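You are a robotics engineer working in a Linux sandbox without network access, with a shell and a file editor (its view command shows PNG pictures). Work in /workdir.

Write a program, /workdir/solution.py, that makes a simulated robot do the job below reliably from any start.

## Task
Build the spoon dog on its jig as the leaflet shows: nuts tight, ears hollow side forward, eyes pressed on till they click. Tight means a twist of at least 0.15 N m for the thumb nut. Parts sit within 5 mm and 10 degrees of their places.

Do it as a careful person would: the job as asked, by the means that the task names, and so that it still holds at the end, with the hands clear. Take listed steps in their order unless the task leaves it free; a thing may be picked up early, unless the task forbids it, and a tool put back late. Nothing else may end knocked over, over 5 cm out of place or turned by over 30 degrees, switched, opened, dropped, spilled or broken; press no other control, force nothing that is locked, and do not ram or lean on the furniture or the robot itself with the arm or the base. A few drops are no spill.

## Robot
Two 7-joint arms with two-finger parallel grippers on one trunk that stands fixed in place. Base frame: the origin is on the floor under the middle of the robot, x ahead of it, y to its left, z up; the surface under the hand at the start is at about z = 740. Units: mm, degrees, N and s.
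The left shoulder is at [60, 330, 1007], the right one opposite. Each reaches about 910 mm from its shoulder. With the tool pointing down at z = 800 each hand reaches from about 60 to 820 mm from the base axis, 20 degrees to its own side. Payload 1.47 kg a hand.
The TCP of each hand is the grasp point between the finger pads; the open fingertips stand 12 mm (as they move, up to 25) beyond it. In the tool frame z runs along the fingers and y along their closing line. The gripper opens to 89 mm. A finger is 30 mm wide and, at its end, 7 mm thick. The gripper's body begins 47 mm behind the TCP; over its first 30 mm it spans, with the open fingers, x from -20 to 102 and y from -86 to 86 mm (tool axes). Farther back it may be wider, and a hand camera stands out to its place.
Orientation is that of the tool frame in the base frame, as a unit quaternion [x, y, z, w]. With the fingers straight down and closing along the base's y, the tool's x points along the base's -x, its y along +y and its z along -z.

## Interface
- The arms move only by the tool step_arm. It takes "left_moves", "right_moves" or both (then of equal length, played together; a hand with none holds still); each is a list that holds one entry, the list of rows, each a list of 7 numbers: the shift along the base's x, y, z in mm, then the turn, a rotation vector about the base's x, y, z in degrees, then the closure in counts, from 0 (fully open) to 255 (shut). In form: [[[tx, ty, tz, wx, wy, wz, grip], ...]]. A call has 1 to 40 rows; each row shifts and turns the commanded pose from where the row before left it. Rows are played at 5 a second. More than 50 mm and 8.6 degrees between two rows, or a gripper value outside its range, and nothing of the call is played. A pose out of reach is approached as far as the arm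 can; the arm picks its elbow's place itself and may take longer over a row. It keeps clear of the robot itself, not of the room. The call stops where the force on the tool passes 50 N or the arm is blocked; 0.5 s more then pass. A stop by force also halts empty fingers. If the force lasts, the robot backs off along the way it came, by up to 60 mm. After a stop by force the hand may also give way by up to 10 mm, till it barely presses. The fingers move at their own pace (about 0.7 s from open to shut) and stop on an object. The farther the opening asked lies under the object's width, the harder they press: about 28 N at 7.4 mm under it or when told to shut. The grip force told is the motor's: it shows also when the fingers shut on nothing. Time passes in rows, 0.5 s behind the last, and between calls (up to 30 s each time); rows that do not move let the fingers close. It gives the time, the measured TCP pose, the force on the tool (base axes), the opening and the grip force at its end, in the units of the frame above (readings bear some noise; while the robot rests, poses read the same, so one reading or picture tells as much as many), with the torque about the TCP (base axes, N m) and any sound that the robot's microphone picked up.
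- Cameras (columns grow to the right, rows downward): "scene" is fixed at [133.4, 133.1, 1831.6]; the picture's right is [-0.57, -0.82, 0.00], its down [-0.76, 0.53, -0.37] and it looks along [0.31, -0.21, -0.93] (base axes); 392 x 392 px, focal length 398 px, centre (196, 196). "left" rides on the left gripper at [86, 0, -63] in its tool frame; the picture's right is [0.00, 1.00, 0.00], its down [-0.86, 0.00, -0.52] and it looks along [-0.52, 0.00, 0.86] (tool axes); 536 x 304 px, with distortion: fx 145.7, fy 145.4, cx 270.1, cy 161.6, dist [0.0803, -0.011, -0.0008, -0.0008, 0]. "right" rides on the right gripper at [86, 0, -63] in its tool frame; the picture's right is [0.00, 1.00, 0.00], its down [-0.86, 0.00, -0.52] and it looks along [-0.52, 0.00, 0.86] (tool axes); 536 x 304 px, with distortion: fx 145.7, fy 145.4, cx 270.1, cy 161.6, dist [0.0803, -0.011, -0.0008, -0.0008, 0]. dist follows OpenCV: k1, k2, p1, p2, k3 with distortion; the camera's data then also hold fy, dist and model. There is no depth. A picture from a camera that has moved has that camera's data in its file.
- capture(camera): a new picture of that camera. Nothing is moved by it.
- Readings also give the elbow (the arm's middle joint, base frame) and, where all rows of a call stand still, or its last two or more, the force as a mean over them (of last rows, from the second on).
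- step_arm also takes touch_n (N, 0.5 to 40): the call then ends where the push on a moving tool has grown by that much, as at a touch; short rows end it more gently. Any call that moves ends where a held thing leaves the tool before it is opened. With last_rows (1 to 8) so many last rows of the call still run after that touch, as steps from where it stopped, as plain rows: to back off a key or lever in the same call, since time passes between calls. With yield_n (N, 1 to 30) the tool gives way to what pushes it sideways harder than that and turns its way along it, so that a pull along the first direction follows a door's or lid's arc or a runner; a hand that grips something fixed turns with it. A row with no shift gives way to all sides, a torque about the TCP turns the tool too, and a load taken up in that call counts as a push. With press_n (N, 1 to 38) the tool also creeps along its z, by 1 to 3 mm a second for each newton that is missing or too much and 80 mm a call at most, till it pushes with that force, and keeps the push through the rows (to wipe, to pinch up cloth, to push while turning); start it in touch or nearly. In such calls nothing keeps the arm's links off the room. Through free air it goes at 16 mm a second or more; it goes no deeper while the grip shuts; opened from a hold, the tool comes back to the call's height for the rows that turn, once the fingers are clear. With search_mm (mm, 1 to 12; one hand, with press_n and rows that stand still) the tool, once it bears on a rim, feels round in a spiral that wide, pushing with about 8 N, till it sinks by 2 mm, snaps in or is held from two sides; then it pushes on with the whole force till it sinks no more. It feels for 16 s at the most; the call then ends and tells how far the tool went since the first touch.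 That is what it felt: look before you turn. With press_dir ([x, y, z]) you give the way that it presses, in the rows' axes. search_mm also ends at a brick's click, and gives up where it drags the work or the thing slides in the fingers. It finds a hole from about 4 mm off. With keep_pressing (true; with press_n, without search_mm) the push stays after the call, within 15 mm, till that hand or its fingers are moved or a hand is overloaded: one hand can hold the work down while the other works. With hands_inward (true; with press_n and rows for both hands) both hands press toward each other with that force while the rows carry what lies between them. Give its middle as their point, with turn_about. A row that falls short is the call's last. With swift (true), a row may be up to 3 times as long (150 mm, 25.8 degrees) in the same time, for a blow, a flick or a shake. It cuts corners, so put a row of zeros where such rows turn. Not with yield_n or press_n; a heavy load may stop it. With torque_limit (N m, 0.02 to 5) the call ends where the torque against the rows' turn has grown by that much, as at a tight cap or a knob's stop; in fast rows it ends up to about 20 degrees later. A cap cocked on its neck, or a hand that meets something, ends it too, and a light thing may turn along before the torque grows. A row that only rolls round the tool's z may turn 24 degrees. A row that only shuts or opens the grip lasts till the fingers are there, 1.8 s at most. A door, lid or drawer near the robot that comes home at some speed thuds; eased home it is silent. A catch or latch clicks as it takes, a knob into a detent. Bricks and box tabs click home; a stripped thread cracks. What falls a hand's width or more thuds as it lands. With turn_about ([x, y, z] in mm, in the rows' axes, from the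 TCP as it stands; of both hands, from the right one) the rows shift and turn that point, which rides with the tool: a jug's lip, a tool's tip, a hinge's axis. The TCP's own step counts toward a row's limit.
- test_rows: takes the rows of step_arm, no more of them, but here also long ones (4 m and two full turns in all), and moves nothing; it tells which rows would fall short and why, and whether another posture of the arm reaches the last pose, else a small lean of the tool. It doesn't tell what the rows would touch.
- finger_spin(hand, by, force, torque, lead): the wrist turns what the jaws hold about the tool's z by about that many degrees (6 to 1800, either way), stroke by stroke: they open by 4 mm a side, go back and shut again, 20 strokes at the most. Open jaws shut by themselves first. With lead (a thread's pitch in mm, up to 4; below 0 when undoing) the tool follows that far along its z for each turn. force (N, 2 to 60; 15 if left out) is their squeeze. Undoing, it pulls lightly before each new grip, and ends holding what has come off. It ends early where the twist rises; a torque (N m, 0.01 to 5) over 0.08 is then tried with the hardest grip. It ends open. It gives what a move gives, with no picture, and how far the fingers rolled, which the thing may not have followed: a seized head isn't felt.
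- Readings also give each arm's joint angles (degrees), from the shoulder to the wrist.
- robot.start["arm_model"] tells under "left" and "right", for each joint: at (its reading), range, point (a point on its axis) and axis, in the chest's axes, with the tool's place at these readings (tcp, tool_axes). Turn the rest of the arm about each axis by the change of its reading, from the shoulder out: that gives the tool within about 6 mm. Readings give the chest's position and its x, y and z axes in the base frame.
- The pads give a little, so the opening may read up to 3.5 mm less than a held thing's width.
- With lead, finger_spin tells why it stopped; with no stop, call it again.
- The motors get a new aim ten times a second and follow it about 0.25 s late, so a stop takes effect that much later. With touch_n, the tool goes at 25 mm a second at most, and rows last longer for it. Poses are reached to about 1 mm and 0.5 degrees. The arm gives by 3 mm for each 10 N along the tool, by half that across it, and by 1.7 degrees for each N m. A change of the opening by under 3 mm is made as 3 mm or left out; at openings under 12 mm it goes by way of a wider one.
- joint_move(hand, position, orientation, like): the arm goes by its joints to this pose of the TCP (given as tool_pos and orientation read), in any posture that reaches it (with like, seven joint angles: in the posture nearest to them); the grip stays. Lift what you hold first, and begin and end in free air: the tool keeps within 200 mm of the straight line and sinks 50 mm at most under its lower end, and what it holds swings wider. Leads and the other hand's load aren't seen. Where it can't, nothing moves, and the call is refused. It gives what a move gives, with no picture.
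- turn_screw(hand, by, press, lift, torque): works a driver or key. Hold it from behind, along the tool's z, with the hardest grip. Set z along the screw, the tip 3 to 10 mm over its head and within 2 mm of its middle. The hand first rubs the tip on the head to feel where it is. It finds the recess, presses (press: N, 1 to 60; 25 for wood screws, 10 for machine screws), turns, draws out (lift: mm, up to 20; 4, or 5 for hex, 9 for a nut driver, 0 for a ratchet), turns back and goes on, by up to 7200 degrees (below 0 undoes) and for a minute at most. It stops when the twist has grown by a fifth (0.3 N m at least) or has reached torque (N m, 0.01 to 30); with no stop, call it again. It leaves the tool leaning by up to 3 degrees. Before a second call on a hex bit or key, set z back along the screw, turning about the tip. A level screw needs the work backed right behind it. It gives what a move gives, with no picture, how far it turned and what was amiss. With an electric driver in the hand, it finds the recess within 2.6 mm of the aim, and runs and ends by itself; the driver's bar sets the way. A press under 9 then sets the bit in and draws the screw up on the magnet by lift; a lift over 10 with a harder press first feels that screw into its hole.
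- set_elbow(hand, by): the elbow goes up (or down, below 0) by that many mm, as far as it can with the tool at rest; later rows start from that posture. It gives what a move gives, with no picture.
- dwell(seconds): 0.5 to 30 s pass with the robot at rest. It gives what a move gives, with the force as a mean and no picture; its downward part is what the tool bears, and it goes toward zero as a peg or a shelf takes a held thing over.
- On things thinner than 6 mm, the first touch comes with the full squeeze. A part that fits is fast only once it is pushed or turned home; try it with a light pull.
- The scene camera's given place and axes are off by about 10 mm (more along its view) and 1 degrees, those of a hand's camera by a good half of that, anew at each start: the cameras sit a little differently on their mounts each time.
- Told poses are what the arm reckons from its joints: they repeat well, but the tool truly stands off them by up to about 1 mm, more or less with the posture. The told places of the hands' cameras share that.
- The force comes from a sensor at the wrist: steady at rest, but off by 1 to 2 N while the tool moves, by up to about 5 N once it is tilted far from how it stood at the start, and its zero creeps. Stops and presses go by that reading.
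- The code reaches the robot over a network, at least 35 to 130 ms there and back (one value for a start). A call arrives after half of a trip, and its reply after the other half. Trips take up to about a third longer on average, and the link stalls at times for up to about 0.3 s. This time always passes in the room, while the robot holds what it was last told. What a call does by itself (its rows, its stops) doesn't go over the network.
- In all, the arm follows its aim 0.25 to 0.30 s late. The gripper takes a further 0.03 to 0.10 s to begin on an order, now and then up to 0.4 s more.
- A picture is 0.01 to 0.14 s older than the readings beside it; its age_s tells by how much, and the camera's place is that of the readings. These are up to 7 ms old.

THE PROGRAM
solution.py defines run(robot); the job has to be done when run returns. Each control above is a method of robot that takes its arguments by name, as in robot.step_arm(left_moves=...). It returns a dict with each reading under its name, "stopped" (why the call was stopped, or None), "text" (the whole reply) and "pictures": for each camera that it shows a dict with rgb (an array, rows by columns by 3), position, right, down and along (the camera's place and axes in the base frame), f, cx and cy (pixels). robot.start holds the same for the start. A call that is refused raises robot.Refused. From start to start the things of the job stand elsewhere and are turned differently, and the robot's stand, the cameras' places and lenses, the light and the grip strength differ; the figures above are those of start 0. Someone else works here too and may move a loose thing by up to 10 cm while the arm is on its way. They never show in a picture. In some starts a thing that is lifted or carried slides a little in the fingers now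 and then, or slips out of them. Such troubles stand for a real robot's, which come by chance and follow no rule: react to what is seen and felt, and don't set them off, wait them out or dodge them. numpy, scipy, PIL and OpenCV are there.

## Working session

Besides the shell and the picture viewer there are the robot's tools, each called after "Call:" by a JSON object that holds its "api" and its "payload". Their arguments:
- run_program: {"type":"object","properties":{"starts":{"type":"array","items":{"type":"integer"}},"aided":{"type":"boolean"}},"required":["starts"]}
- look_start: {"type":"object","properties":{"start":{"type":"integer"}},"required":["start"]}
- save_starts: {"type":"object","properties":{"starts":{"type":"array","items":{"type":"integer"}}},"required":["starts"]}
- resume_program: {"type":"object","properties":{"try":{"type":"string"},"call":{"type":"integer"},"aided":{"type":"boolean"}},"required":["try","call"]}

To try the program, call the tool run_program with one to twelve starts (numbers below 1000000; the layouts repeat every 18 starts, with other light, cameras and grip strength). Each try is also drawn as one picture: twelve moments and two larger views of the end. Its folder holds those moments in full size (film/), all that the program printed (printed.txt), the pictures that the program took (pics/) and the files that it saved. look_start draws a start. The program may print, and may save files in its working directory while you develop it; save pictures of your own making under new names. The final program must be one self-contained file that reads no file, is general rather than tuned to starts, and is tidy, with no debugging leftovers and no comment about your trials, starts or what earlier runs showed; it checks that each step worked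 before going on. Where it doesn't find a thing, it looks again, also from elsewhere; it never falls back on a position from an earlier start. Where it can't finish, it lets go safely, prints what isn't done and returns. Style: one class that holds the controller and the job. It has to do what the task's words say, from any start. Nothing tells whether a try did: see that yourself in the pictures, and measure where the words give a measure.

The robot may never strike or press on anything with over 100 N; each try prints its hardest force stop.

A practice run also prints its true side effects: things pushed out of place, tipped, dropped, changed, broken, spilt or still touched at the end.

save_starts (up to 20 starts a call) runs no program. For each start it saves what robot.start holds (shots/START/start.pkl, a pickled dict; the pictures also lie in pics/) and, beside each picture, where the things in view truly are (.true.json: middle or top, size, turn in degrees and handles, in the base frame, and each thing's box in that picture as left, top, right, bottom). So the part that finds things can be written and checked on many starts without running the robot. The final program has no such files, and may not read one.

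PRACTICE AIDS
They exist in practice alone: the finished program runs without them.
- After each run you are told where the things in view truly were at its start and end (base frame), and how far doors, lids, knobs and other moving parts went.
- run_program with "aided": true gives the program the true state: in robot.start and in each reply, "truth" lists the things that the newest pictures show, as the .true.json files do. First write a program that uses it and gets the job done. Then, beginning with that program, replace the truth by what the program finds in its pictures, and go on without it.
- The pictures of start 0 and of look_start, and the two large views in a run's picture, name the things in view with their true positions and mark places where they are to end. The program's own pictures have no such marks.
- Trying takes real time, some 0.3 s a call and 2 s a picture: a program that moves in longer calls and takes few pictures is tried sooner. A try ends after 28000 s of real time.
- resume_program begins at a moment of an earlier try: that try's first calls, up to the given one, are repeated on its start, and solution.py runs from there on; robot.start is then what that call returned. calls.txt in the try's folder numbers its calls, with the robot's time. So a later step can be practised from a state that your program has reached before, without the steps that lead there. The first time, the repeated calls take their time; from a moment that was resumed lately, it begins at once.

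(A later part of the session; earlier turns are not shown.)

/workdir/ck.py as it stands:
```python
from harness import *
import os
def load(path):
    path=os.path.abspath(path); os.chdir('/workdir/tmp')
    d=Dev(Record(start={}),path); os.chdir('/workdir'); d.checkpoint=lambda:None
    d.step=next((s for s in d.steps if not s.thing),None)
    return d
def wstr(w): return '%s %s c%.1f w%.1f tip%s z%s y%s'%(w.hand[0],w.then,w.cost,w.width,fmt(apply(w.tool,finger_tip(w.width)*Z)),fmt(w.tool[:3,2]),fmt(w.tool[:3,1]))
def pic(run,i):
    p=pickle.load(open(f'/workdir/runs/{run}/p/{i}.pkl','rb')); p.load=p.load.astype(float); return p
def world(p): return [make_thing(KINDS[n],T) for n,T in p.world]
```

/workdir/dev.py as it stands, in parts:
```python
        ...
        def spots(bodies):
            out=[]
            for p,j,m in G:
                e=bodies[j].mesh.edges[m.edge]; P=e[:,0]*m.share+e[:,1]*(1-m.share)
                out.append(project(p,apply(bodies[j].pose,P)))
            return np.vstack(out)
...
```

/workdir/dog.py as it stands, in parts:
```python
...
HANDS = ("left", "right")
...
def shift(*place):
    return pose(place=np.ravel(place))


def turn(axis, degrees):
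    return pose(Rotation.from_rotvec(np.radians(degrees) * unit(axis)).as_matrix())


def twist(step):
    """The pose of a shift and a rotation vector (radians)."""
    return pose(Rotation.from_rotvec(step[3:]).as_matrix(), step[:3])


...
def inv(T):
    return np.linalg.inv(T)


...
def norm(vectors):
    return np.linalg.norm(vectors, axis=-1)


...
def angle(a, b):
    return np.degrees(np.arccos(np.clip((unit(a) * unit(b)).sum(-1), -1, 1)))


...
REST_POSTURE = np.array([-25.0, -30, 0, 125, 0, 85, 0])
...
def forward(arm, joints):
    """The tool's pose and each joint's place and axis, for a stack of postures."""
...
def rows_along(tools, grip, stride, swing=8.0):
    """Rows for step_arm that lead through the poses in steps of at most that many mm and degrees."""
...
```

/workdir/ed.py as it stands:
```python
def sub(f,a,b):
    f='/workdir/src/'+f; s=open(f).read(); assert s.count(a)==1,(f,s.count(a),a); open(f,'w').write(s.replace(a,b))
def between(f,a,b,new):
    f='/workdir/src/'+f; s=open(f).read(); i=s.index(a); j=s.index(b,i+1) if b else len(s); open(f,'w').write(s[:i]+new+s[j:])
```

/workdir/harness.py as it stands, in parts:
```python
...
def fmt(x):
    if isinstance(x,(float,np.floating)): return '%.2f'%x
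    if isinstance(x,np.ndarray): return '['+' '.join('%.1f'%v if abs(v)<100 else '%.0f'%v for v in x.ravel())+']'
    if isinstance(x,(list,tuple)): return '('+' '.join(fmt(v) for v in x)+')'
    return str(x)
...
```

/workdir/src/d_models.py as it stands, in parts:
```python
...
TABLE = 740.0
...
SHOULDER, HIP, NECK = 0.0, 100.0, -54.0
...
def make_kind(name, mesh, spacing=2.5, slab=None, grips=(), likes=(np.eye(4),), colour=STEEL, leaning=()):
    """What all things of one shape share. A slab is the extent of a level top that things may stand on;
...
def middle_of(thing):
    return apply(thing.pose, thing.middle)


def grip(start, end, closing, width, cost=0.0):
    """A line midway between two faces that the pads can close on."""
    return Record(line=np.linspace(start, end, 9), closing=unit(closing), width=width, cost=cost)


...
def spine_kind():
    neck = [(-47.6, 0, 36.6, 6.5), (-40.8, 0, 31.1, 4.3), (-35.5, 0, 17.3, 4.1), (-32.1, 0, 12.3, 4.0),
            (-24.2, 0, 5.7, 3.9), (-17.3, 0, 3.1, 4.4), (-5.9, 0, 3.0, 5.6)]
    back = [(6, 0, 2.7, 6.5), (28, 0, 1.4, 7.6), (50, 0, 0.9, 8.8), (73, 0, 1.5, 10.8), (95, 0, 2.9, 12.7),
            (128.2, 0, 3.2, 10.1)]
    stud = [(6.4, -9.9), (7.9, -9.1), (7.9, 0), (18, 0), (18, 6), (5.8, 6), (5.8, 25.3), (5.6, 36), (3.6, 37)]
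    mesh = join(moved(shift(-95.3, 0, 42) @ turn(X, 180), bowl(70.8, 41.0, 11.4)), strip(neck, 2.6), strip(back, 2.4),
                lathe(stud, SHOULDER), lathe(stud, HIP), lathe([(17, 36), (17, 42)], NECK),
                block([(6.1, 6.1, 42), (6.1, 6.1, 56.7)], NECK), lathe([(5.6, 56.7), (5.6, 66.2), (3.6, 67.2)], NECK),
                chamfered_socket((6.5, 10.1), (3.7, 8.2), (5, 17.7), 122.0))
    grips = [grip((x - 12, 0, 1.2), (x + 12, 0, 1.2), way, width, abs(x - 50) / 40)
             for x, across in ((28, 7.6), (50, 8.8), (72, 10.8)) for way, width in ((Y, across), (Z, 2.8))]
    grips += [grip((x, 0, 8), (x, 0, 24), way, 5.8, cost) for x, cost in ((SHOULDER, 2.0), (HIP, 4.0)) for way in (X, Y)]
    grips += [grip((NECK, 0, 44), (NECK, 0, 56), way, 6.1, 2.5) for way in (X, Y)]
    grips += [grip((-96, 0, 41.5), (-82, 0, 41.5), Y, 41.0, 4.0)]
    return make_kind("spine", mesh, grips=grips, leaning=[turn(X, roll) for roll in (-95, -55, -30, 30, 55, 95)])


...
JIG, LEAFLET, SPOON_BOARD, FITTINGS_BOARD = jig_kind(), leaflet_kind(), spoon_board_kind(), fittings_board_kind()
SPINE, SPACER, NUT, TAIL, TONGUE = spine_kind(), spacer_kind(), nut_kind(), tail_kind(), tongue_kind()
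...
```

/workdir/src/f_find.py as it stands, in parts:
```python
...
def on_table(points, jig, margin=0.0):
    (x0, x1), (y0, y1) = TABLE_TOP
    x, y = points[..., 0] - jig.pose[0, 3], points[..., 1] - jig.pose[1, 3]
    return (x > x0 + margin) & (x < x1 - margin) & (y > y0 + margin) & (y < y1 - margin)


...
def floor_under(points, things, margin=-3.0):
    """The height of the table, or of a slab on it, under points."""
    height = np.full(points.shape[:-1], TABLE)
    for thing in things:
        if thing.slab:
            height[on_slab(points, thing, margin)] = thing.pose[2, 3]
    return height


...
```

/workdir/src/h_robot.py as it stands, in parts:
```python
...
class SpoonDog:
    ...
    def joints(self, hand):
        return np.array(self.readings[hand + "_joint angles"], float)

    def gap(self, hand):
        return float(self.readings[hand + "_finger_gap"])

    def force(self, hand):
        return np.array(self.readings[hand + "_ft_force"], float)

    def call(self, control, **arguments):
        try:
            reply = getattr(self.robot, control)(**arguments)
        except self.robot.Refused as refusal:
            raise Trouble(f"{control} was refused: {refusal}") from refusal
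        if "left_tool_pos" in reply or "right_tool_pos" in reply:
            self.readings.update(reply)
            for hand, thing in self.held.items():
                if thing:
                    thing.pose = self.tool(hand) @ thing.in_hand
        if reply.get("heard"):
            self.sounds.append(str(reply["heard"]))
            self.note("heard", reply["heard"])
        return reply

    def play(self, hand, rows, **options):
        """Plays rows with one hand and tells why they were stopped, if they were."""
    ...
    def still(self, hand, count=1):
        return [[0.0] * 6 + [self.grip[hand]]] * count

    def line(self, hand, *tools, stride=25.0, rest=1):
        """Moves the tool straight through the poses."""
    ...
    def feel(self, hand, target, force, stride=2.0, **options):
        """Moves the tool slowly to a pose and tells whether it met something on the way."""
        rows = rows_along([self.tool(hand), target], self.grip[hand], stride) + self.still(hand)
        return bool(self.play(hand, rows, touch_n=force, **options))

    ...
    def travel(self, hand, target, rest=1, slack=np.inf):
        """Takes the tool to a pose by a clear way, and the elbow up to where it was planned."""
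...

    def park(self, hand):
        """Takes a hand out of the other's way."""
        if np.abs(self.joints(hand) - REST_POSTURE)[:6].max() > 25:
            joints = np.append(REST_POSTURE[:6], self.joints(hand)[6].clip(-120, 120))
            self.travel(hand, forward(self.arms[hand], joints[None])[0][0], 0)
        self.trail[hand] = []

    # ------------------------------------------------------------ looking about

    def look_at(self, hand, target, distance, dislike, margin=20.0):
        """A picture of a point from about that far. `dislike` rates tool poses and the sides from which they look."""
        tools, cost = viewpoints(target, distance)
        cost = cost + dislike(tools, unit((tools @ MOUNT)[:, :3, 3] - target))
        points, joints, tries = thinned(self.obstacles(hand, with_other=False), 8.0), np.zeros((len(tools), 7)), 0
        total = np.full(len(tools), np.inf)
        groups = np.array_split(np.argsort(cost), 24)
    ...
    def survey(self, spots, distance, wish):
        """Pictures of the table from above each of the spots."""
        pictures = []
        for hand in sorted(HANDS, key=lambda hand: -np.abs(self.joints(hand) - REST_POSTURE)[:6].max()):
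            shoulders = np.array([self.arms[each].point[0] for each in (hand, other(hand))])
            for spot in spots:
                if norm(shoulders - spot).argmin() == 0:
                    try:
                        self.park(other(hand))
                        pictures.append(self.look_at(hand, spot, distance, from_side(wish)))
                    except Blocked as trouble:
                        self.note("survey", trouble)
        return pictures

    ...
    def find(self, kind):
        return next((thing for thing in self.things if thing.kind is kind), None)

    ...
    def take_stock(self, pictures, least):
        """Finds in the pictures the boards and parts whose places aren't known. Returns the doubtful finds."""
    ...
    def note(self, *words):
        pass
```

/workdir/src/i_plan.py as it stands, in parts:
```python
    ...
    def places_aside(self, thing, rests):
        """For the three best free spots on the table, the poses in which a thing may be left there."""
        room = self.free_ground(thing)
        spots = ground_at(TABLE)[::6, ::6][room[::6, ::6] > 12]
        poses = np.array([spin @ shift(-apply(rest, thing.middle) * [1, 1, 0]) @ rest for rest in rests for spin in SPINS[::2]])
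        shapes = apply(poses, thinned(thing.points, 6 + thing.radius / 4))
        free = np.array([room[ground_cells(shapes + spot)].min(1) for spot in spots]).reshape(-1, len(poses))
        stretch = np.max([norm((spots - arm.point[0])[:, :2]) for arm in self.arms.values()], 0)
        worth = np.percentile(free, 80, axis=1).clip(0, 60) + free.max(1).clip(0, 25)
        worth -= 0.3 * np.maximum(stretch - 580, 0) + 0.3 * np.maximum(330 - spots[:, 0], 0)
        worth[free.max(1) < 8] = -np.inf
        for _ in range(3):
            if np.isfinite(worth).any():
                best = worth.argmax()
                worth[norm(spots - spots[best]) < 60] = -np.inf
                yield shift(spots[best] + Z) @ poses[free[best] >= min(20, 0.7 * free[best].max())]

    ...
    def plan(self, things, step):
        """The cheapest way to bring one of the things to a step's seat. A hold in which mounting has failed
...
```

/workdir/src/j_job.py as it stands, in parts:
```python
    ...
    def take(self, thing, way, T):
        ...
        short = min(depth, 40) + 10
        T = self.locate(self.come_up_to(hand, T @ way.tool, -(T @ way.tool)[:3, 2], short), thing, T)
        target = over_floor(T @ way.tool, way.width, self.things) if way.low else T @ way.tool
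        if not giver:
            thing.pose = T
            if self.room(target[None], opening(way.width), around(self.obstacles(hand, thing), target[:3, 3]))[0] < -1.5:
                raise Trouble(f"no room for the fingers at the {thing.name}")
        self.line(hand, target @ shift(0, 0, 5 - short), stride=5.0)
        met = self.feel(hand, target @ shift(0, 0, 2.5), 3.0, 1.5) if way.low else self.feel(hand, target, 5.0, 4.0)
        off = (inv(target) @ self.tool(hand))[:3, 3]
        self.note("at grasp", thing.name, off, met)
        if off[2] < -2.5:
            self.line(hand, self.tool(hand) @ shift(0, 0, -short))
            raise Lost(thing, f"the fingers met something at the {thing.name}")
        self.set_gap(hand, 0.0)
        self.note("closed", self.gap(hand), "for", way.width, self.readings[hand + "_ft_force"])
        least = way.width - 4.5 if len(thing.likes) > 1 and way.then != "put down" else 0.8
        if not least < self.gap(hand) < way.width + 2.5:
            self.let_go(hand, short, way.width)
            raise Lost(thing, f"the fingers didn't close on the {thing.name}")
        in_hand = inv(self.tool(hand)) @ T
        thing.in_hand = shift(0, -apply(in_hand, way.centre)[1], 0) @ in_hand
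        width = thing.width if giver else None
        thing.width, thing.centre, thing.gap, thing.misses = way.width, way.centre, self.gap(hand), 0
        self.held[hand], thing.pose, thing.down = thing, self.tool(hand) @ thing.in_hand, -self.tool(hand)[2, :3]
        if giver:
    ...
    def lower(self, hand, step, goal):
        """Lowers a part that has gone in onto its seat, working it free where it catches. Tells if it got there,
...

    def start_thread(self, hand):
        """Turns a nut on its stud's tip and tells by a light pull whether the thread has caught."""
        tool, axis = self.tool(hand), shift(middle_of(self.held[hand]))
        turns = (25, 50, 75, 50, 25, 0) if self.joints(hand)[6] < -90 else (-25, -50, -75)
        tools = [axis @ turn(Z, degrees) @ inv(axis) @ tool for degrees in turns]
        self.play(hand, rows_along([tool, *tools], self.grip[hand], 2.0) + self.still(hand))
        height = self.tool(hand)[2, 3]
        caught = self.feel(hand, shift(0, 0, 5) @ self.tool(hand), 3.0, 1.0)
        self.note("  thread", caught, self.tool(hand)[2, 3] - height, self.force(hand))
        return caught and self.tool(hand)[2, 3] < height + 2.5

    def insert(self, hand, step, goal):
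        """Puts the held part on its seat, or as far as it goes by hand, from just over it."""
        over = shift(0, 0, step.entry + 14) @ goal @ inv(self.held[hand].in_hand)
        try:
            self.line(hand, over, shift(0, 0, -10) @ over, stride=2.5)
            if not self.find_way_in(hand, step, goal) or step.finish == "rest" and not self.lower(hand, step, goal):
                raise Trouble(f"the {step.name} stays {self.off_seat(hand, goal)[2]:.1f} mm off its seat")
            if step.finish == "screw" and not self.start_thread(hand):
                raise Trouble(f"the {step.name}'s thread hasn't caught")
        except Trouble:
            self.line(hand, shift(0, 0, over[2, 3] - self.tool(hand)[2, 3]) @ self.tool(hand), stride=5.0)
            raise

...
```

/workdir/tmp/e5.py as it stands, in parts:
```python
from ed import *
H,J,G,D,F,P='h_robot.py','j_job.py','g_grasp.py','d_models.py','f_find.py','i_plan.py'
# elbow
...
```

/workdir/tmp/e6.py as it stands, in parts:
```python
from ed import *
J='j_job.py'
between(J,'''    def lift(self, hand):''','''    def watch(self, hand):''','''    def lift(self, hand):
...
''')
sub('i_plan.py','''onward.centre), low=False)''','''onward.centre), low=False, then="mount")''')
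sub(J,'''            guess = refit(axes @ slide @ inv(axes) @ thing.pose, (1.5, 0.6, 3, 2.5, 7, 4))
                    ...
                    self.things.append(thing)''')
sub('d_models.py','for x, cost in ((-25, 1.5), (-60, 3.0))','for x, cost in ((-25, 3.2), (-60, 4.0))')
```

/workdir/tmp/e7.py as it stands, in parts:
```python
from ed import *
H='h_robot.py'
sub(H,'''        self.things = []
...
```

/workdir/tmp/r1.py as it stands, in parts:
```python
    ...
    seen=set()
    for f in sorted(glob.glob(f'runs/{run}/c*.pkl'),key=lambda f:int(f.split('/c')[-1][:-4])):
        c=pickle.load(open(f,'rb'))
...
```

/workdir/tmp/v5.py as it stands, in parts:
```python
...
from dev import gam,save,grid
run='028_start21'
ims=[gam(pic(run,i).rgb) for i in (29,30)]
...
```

```bash
cd /workdir && export OPENBLAS_NUM_THREADS=1 OMP_NUM_THREADS=1; cat > tmp/e8.py <<'EOF'
from ed import *
H='h_robot.py'; J='j_job.py'
sub(H,'''        return np.array(self.readings[hand + "_joint angles"], float)
''','''        """The arm's posture. Of the two sets of shoulder angles that give it, the one with less twist."""
        joints = np.array(self.readings[hand + "_joint angles"], float)
        if abs(joints[0]) + abs(joints[2]) > 180:
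            joints[:3] = joints[0] % 360 - 180, -joints[1], joints[2] % 360 - 180
        return joints
''')
between(H,'''    def park(self, hand):''','''    # ------------------------------------------------------------ looking about''','''    def rest_pose(self, hand):
        joints = np.append(REST_POSTURE[:6], self.joints(hand)[6].clip(-120, 120))
        return forward(self.arms[hand], joints[None])[0][0]

    def parked(self, hand):
        off = inv(self.rest_pose(hand)) @ self.tool(hand)
        return norm(off[:3, 3]) < 80 and angle(off[:3, 2], Z) < 25

    def park(self, hand):
        """Takes a hand out of the other's way."""
        if not self.parked(hand):
            self.travel(hand, self.rest_pose(hand), 0)
        self.trail[hand] = []

''')
sub(H,'''sorted(HANDS, key=lambda hand: -np.abs(self.joints(hand) - REST_POSTURE)[:6].max())''','''sorted(HANDS, key=self.parked)''')
between(J,'''    def start_thread(self, hand):''','''    def insert(self''','''    def start_thread(self, hand, hanging):
        """Turns a nut on its stud's tip and tells by a light pull whether the thread has caught: the pull is
        stopped, or the dog's weight is added to the force that the nut gave when it hung free."""
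        tool, axis = self.tool(hand), shift(middle_of(self.held[hand]))
        turns = (25, 50, 75, 50, 25, 0) if self.joints(hand)[6] < -90 else (-25, -50, -75)
        tools = [axis @ turn(Z, degrees) @ inv(axis) @ tool for degrees in turns]
        self.play(hand, rows_along([tool, *tools], self.grip[hand], 2.0) + self.still(hand))
        tool = self.tool(hand)
        stopped = self.feel(hand, shift(0, 0, 4.5) @ tool, 2.2, 1.0)
        self.play(hand, self.still(hand, 4))
        rise, pull = self.tool(hand)[2, 3] - tool[2, 3], hanging - self.force(hand)[2]
        self.note("  thread", stopped, rise, pull)
        if pull > 1.0:
            self.feel(hand, shift(0, 0, -1) @ tool, pull, 1.0)
        return pull > 1.0 or stopped and rise < 3

''')
sub(J,'''            self.line(hand, over, shift(0, 0, -10) @ over, stride=2.5)
''','''            self.line(hand, over, shift(0, 0, -10) @ over, stride=2.5, rest=4)
            hanging = self.force(hand)[2]
''')
sub(J,'''not self.start_thread(hand):''','''not self.start_thread(hand, hanging):''')
sub(H,'''        return np.array(self.readings[hand + "_ft_force"], float)
''','''        """The force on the tool, as a mean where the last call ended at rest."""
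        return np.array(self.readings.get(hand + "_mean force", self.readings[hand + "_ft_force"]), float)
''')
sub(H,'''            self.readings.update(reply)
''','''            self.readings = {**{key: value for key, value in self.readings.items() if "mean" not in key}, **reply}
''')
sub(J,'''target @ shift(0, 0, 2.5), 3.0, 1.5) if way.low''','''target @ shift(0, 0, 5), 3.0, 1.5) if way.low''')
sub(J,'''self.gap(hand) < way.width + 2.5:''','''self.gap(hand) < way.width + 3.2:''')
between('d_models.py','''    grips = [grip((x - 12, 0, 1.2)''','''    return make_kind("spine"''','''    grips = [grip((x - 12, 0, 1.2), (x + 12, 0, 1.2), way, width, cost + far)
             for x, across, far in ((28, 9.5, 0.5), (50, 11.1, 2.0), (72, 12.8, 4.5))
             for way, width, cost in ((Y, across, 1.8), (Z, 3.0, 0.0))]
    grips += [grip((x, 0, 8), (x, 0, 24), way, 5.8, cost) for x, cost in ((SHOULDER, 0.5), (HIP, 8.0)) for way in (X, Y)]
    grips += [grip((NECK, 0, 44), (NECK, 0, 56), way, 6.1, 2.0) for way in (X, Y)]
    grips += [grip((-96, 0, 41.5), (-82, 0, 41.5), Y, 41.0, 7.0)]
''')
sub('f_find.py','''    """The height of the table, or of a slab on it, under points."""
    height = np.full(points.shape[:-1], TABLE)
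    for thing in things:
''','''    """The height of the table, or of a slab on it, under points. Beyond the table's edge things may hang lower."""
    height = np.full(points.shape[:-1], TABLE)
    for thing in sorted(things, key=lambda thing: thing.kind is not JIG):
        if thing.kind is JIG:
            height[~on_table(points, thing, -6.0)] -= 50
''')
sub('i_plan.py','''        worth -= 0.3 * np.maximum(stretch - 580, 0) + 0.3 * np.maximum(330 - spots[:, 0], 0)
''','''        worth -= 0.3 * np.maximum(stretch - 580, 0) + 0.3 * np.maximum(330 - spots[:, 0], 0)
        worth -= 0.04 * norm((spots - middle_of(thing))[:, :2])
''')
EOF
./py tmp/e8.py; python3 build.py; grep -n "mean" runs/028_start31/calls.log | head -2 | grep -o "^[0-9:]* [a-z_]*\|[a-z]*_mean force[^n]*"; cat > tmp/q4.py <<'EOF'
from ck import *
import glob
run='028_start21'
d=load(sorted(glob.glob(f'runs/{run}/c*.pkl'),key=lambda f:int(f.split('/c')[-1][:-4]))[-1])
d.things=[t for t in d.things if t.kind is not SPINE]; d.held={h:None for h in HANDS}; d.note=lambda *w:print(*[fmt(x) for x in w])
for a,b in ((30,34),(30,46)):
    pics=[pic(run,i) for i in range(a,b)]
    t=time.time(); r=d.take_stock(pics,0.4); print([(x.name,fmt(x.score),fmt(middle_of(x))) for x in r],time.time()-t)
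    if d.find(SPINE): break
s=d.find(SPINE)
if s: print(wstr(d.plan([s],d.steps[0])))
EOF
./py tmp/q4.py
```

```text
10:16 step_arm
nleft_mean force: [-0.68, -0.11, 0.23]\
nright_mean force: [0.0, 0.03, -0.05]\
11:18 step_arm
nleft_mean force: [-0.69, -0.12, 0.21]\
nright_mean force: [-0.51, -0.06, 0.19]\
board spoon board 0.99 0.50 0.56
absent eye 0.05 0.65
found ()
found ()
[('eye', '0.33', '[449 53.9 749]'), ('eye', '0.29', '[444 54.0 747]'), ('eye', '0.22', '[366 83.8 747]'), ('eye', '0.13', '[391 399 747]'), ('eye', '0.11', '[624 89.8 758]'), ('eye', '0.09', '[550 -10.2 747]'), ('eye', '0.03', '[446 237 747]')] 8.288182020187378
board spoon board 0.94 0.61 0.67
board fittings board 0.36 0.52 0.64
found ()
found ()
[('eye', '0.32', '[449 52.9 748]'), ('eye', '0.28', '[444 54.6 747]'), ('eye', '0.20', '[775 -131 747]'), ('eye', '0.19', '[637 -49.6 747]'), ('eye', '0.19', '[773 -130 746]'), ('eye', '0.12', '[933 -132 747]'), ('eye', '-0.06', '[677 -45.3 758]')] 14.021484613418579
```

```bash
cd /workdir; ls; wc -l src/*.py dog.py
```

```text
__pycache__
bak
build.py
ck.py
cl
dev.py
dog.py
ed.py
harness.py
kin.py
lg
lib.py
mock.py
pics
py
rs
runs
shots
solution.py
src
start0
stat.py
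tmp
    78 src/a_head.py
   103 src/b_mesh.py
   177 src/c_hand.py
   211 src/d_models.py
   296 src/e_fit.py
   416 src/f_find.py
   154 src/g_grasp.py
   511 src/h_robot.py
   216 src/i_plan.py
   575 src/j_job.py
  2737 dog.py
  5474 total
```

```bash
cd /workdir; cat build.py rs; cat solution.py; ls runs 2>/dev/null | tail -30; ls bak
```

```text
import glob
open('/workdir/dog.py','w').write(''.join(open(f).read() for f in sorted(glob.glob('/workdir/src/*.py'))))
#!/bin/bash
# rs RUN CALL : build and point solution.py at that checkpoint (no args: from the start)
cd /workdir; python3 build.py; cp tmp/sol_dev.py solution.py
if [ -z "$1" ]; then sed -i "s|^RESUME=.*|RESUME=None|" solution.py; else ls runs/$1/c$2.pkl && sed -i "s|^RESUME=.*|RESUME='/workdir/runs/$1/c$2.pkl'|" solution.py; fi
import sys
sys.path.insert(0,'/workdir')
RESUME=None
def run(robot):
    from harness import Dev,guarded
    guarded(Dev(robot,RESUME),lambda d:d.build())
021_start0
021_start1
021_start10
021_start4
021_start5
021_start9
022_start1
022_start10
022_start12
022_start4
022_start5
022_start9
023_start9
024_start1
024_start10
024_start14
024_start4
024_start5
024_start9
025_start10
026_start10
027_start10
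028_start20
028_start21
028_start24
028_start25
028_start26
028_start29
028_start31
028_start33
src_ctx3
src_ctx4a
src_ctx4b
src_ctx5
src_ctx6a
src_ctx7a
src_ctx8a
src_ctx8b
```

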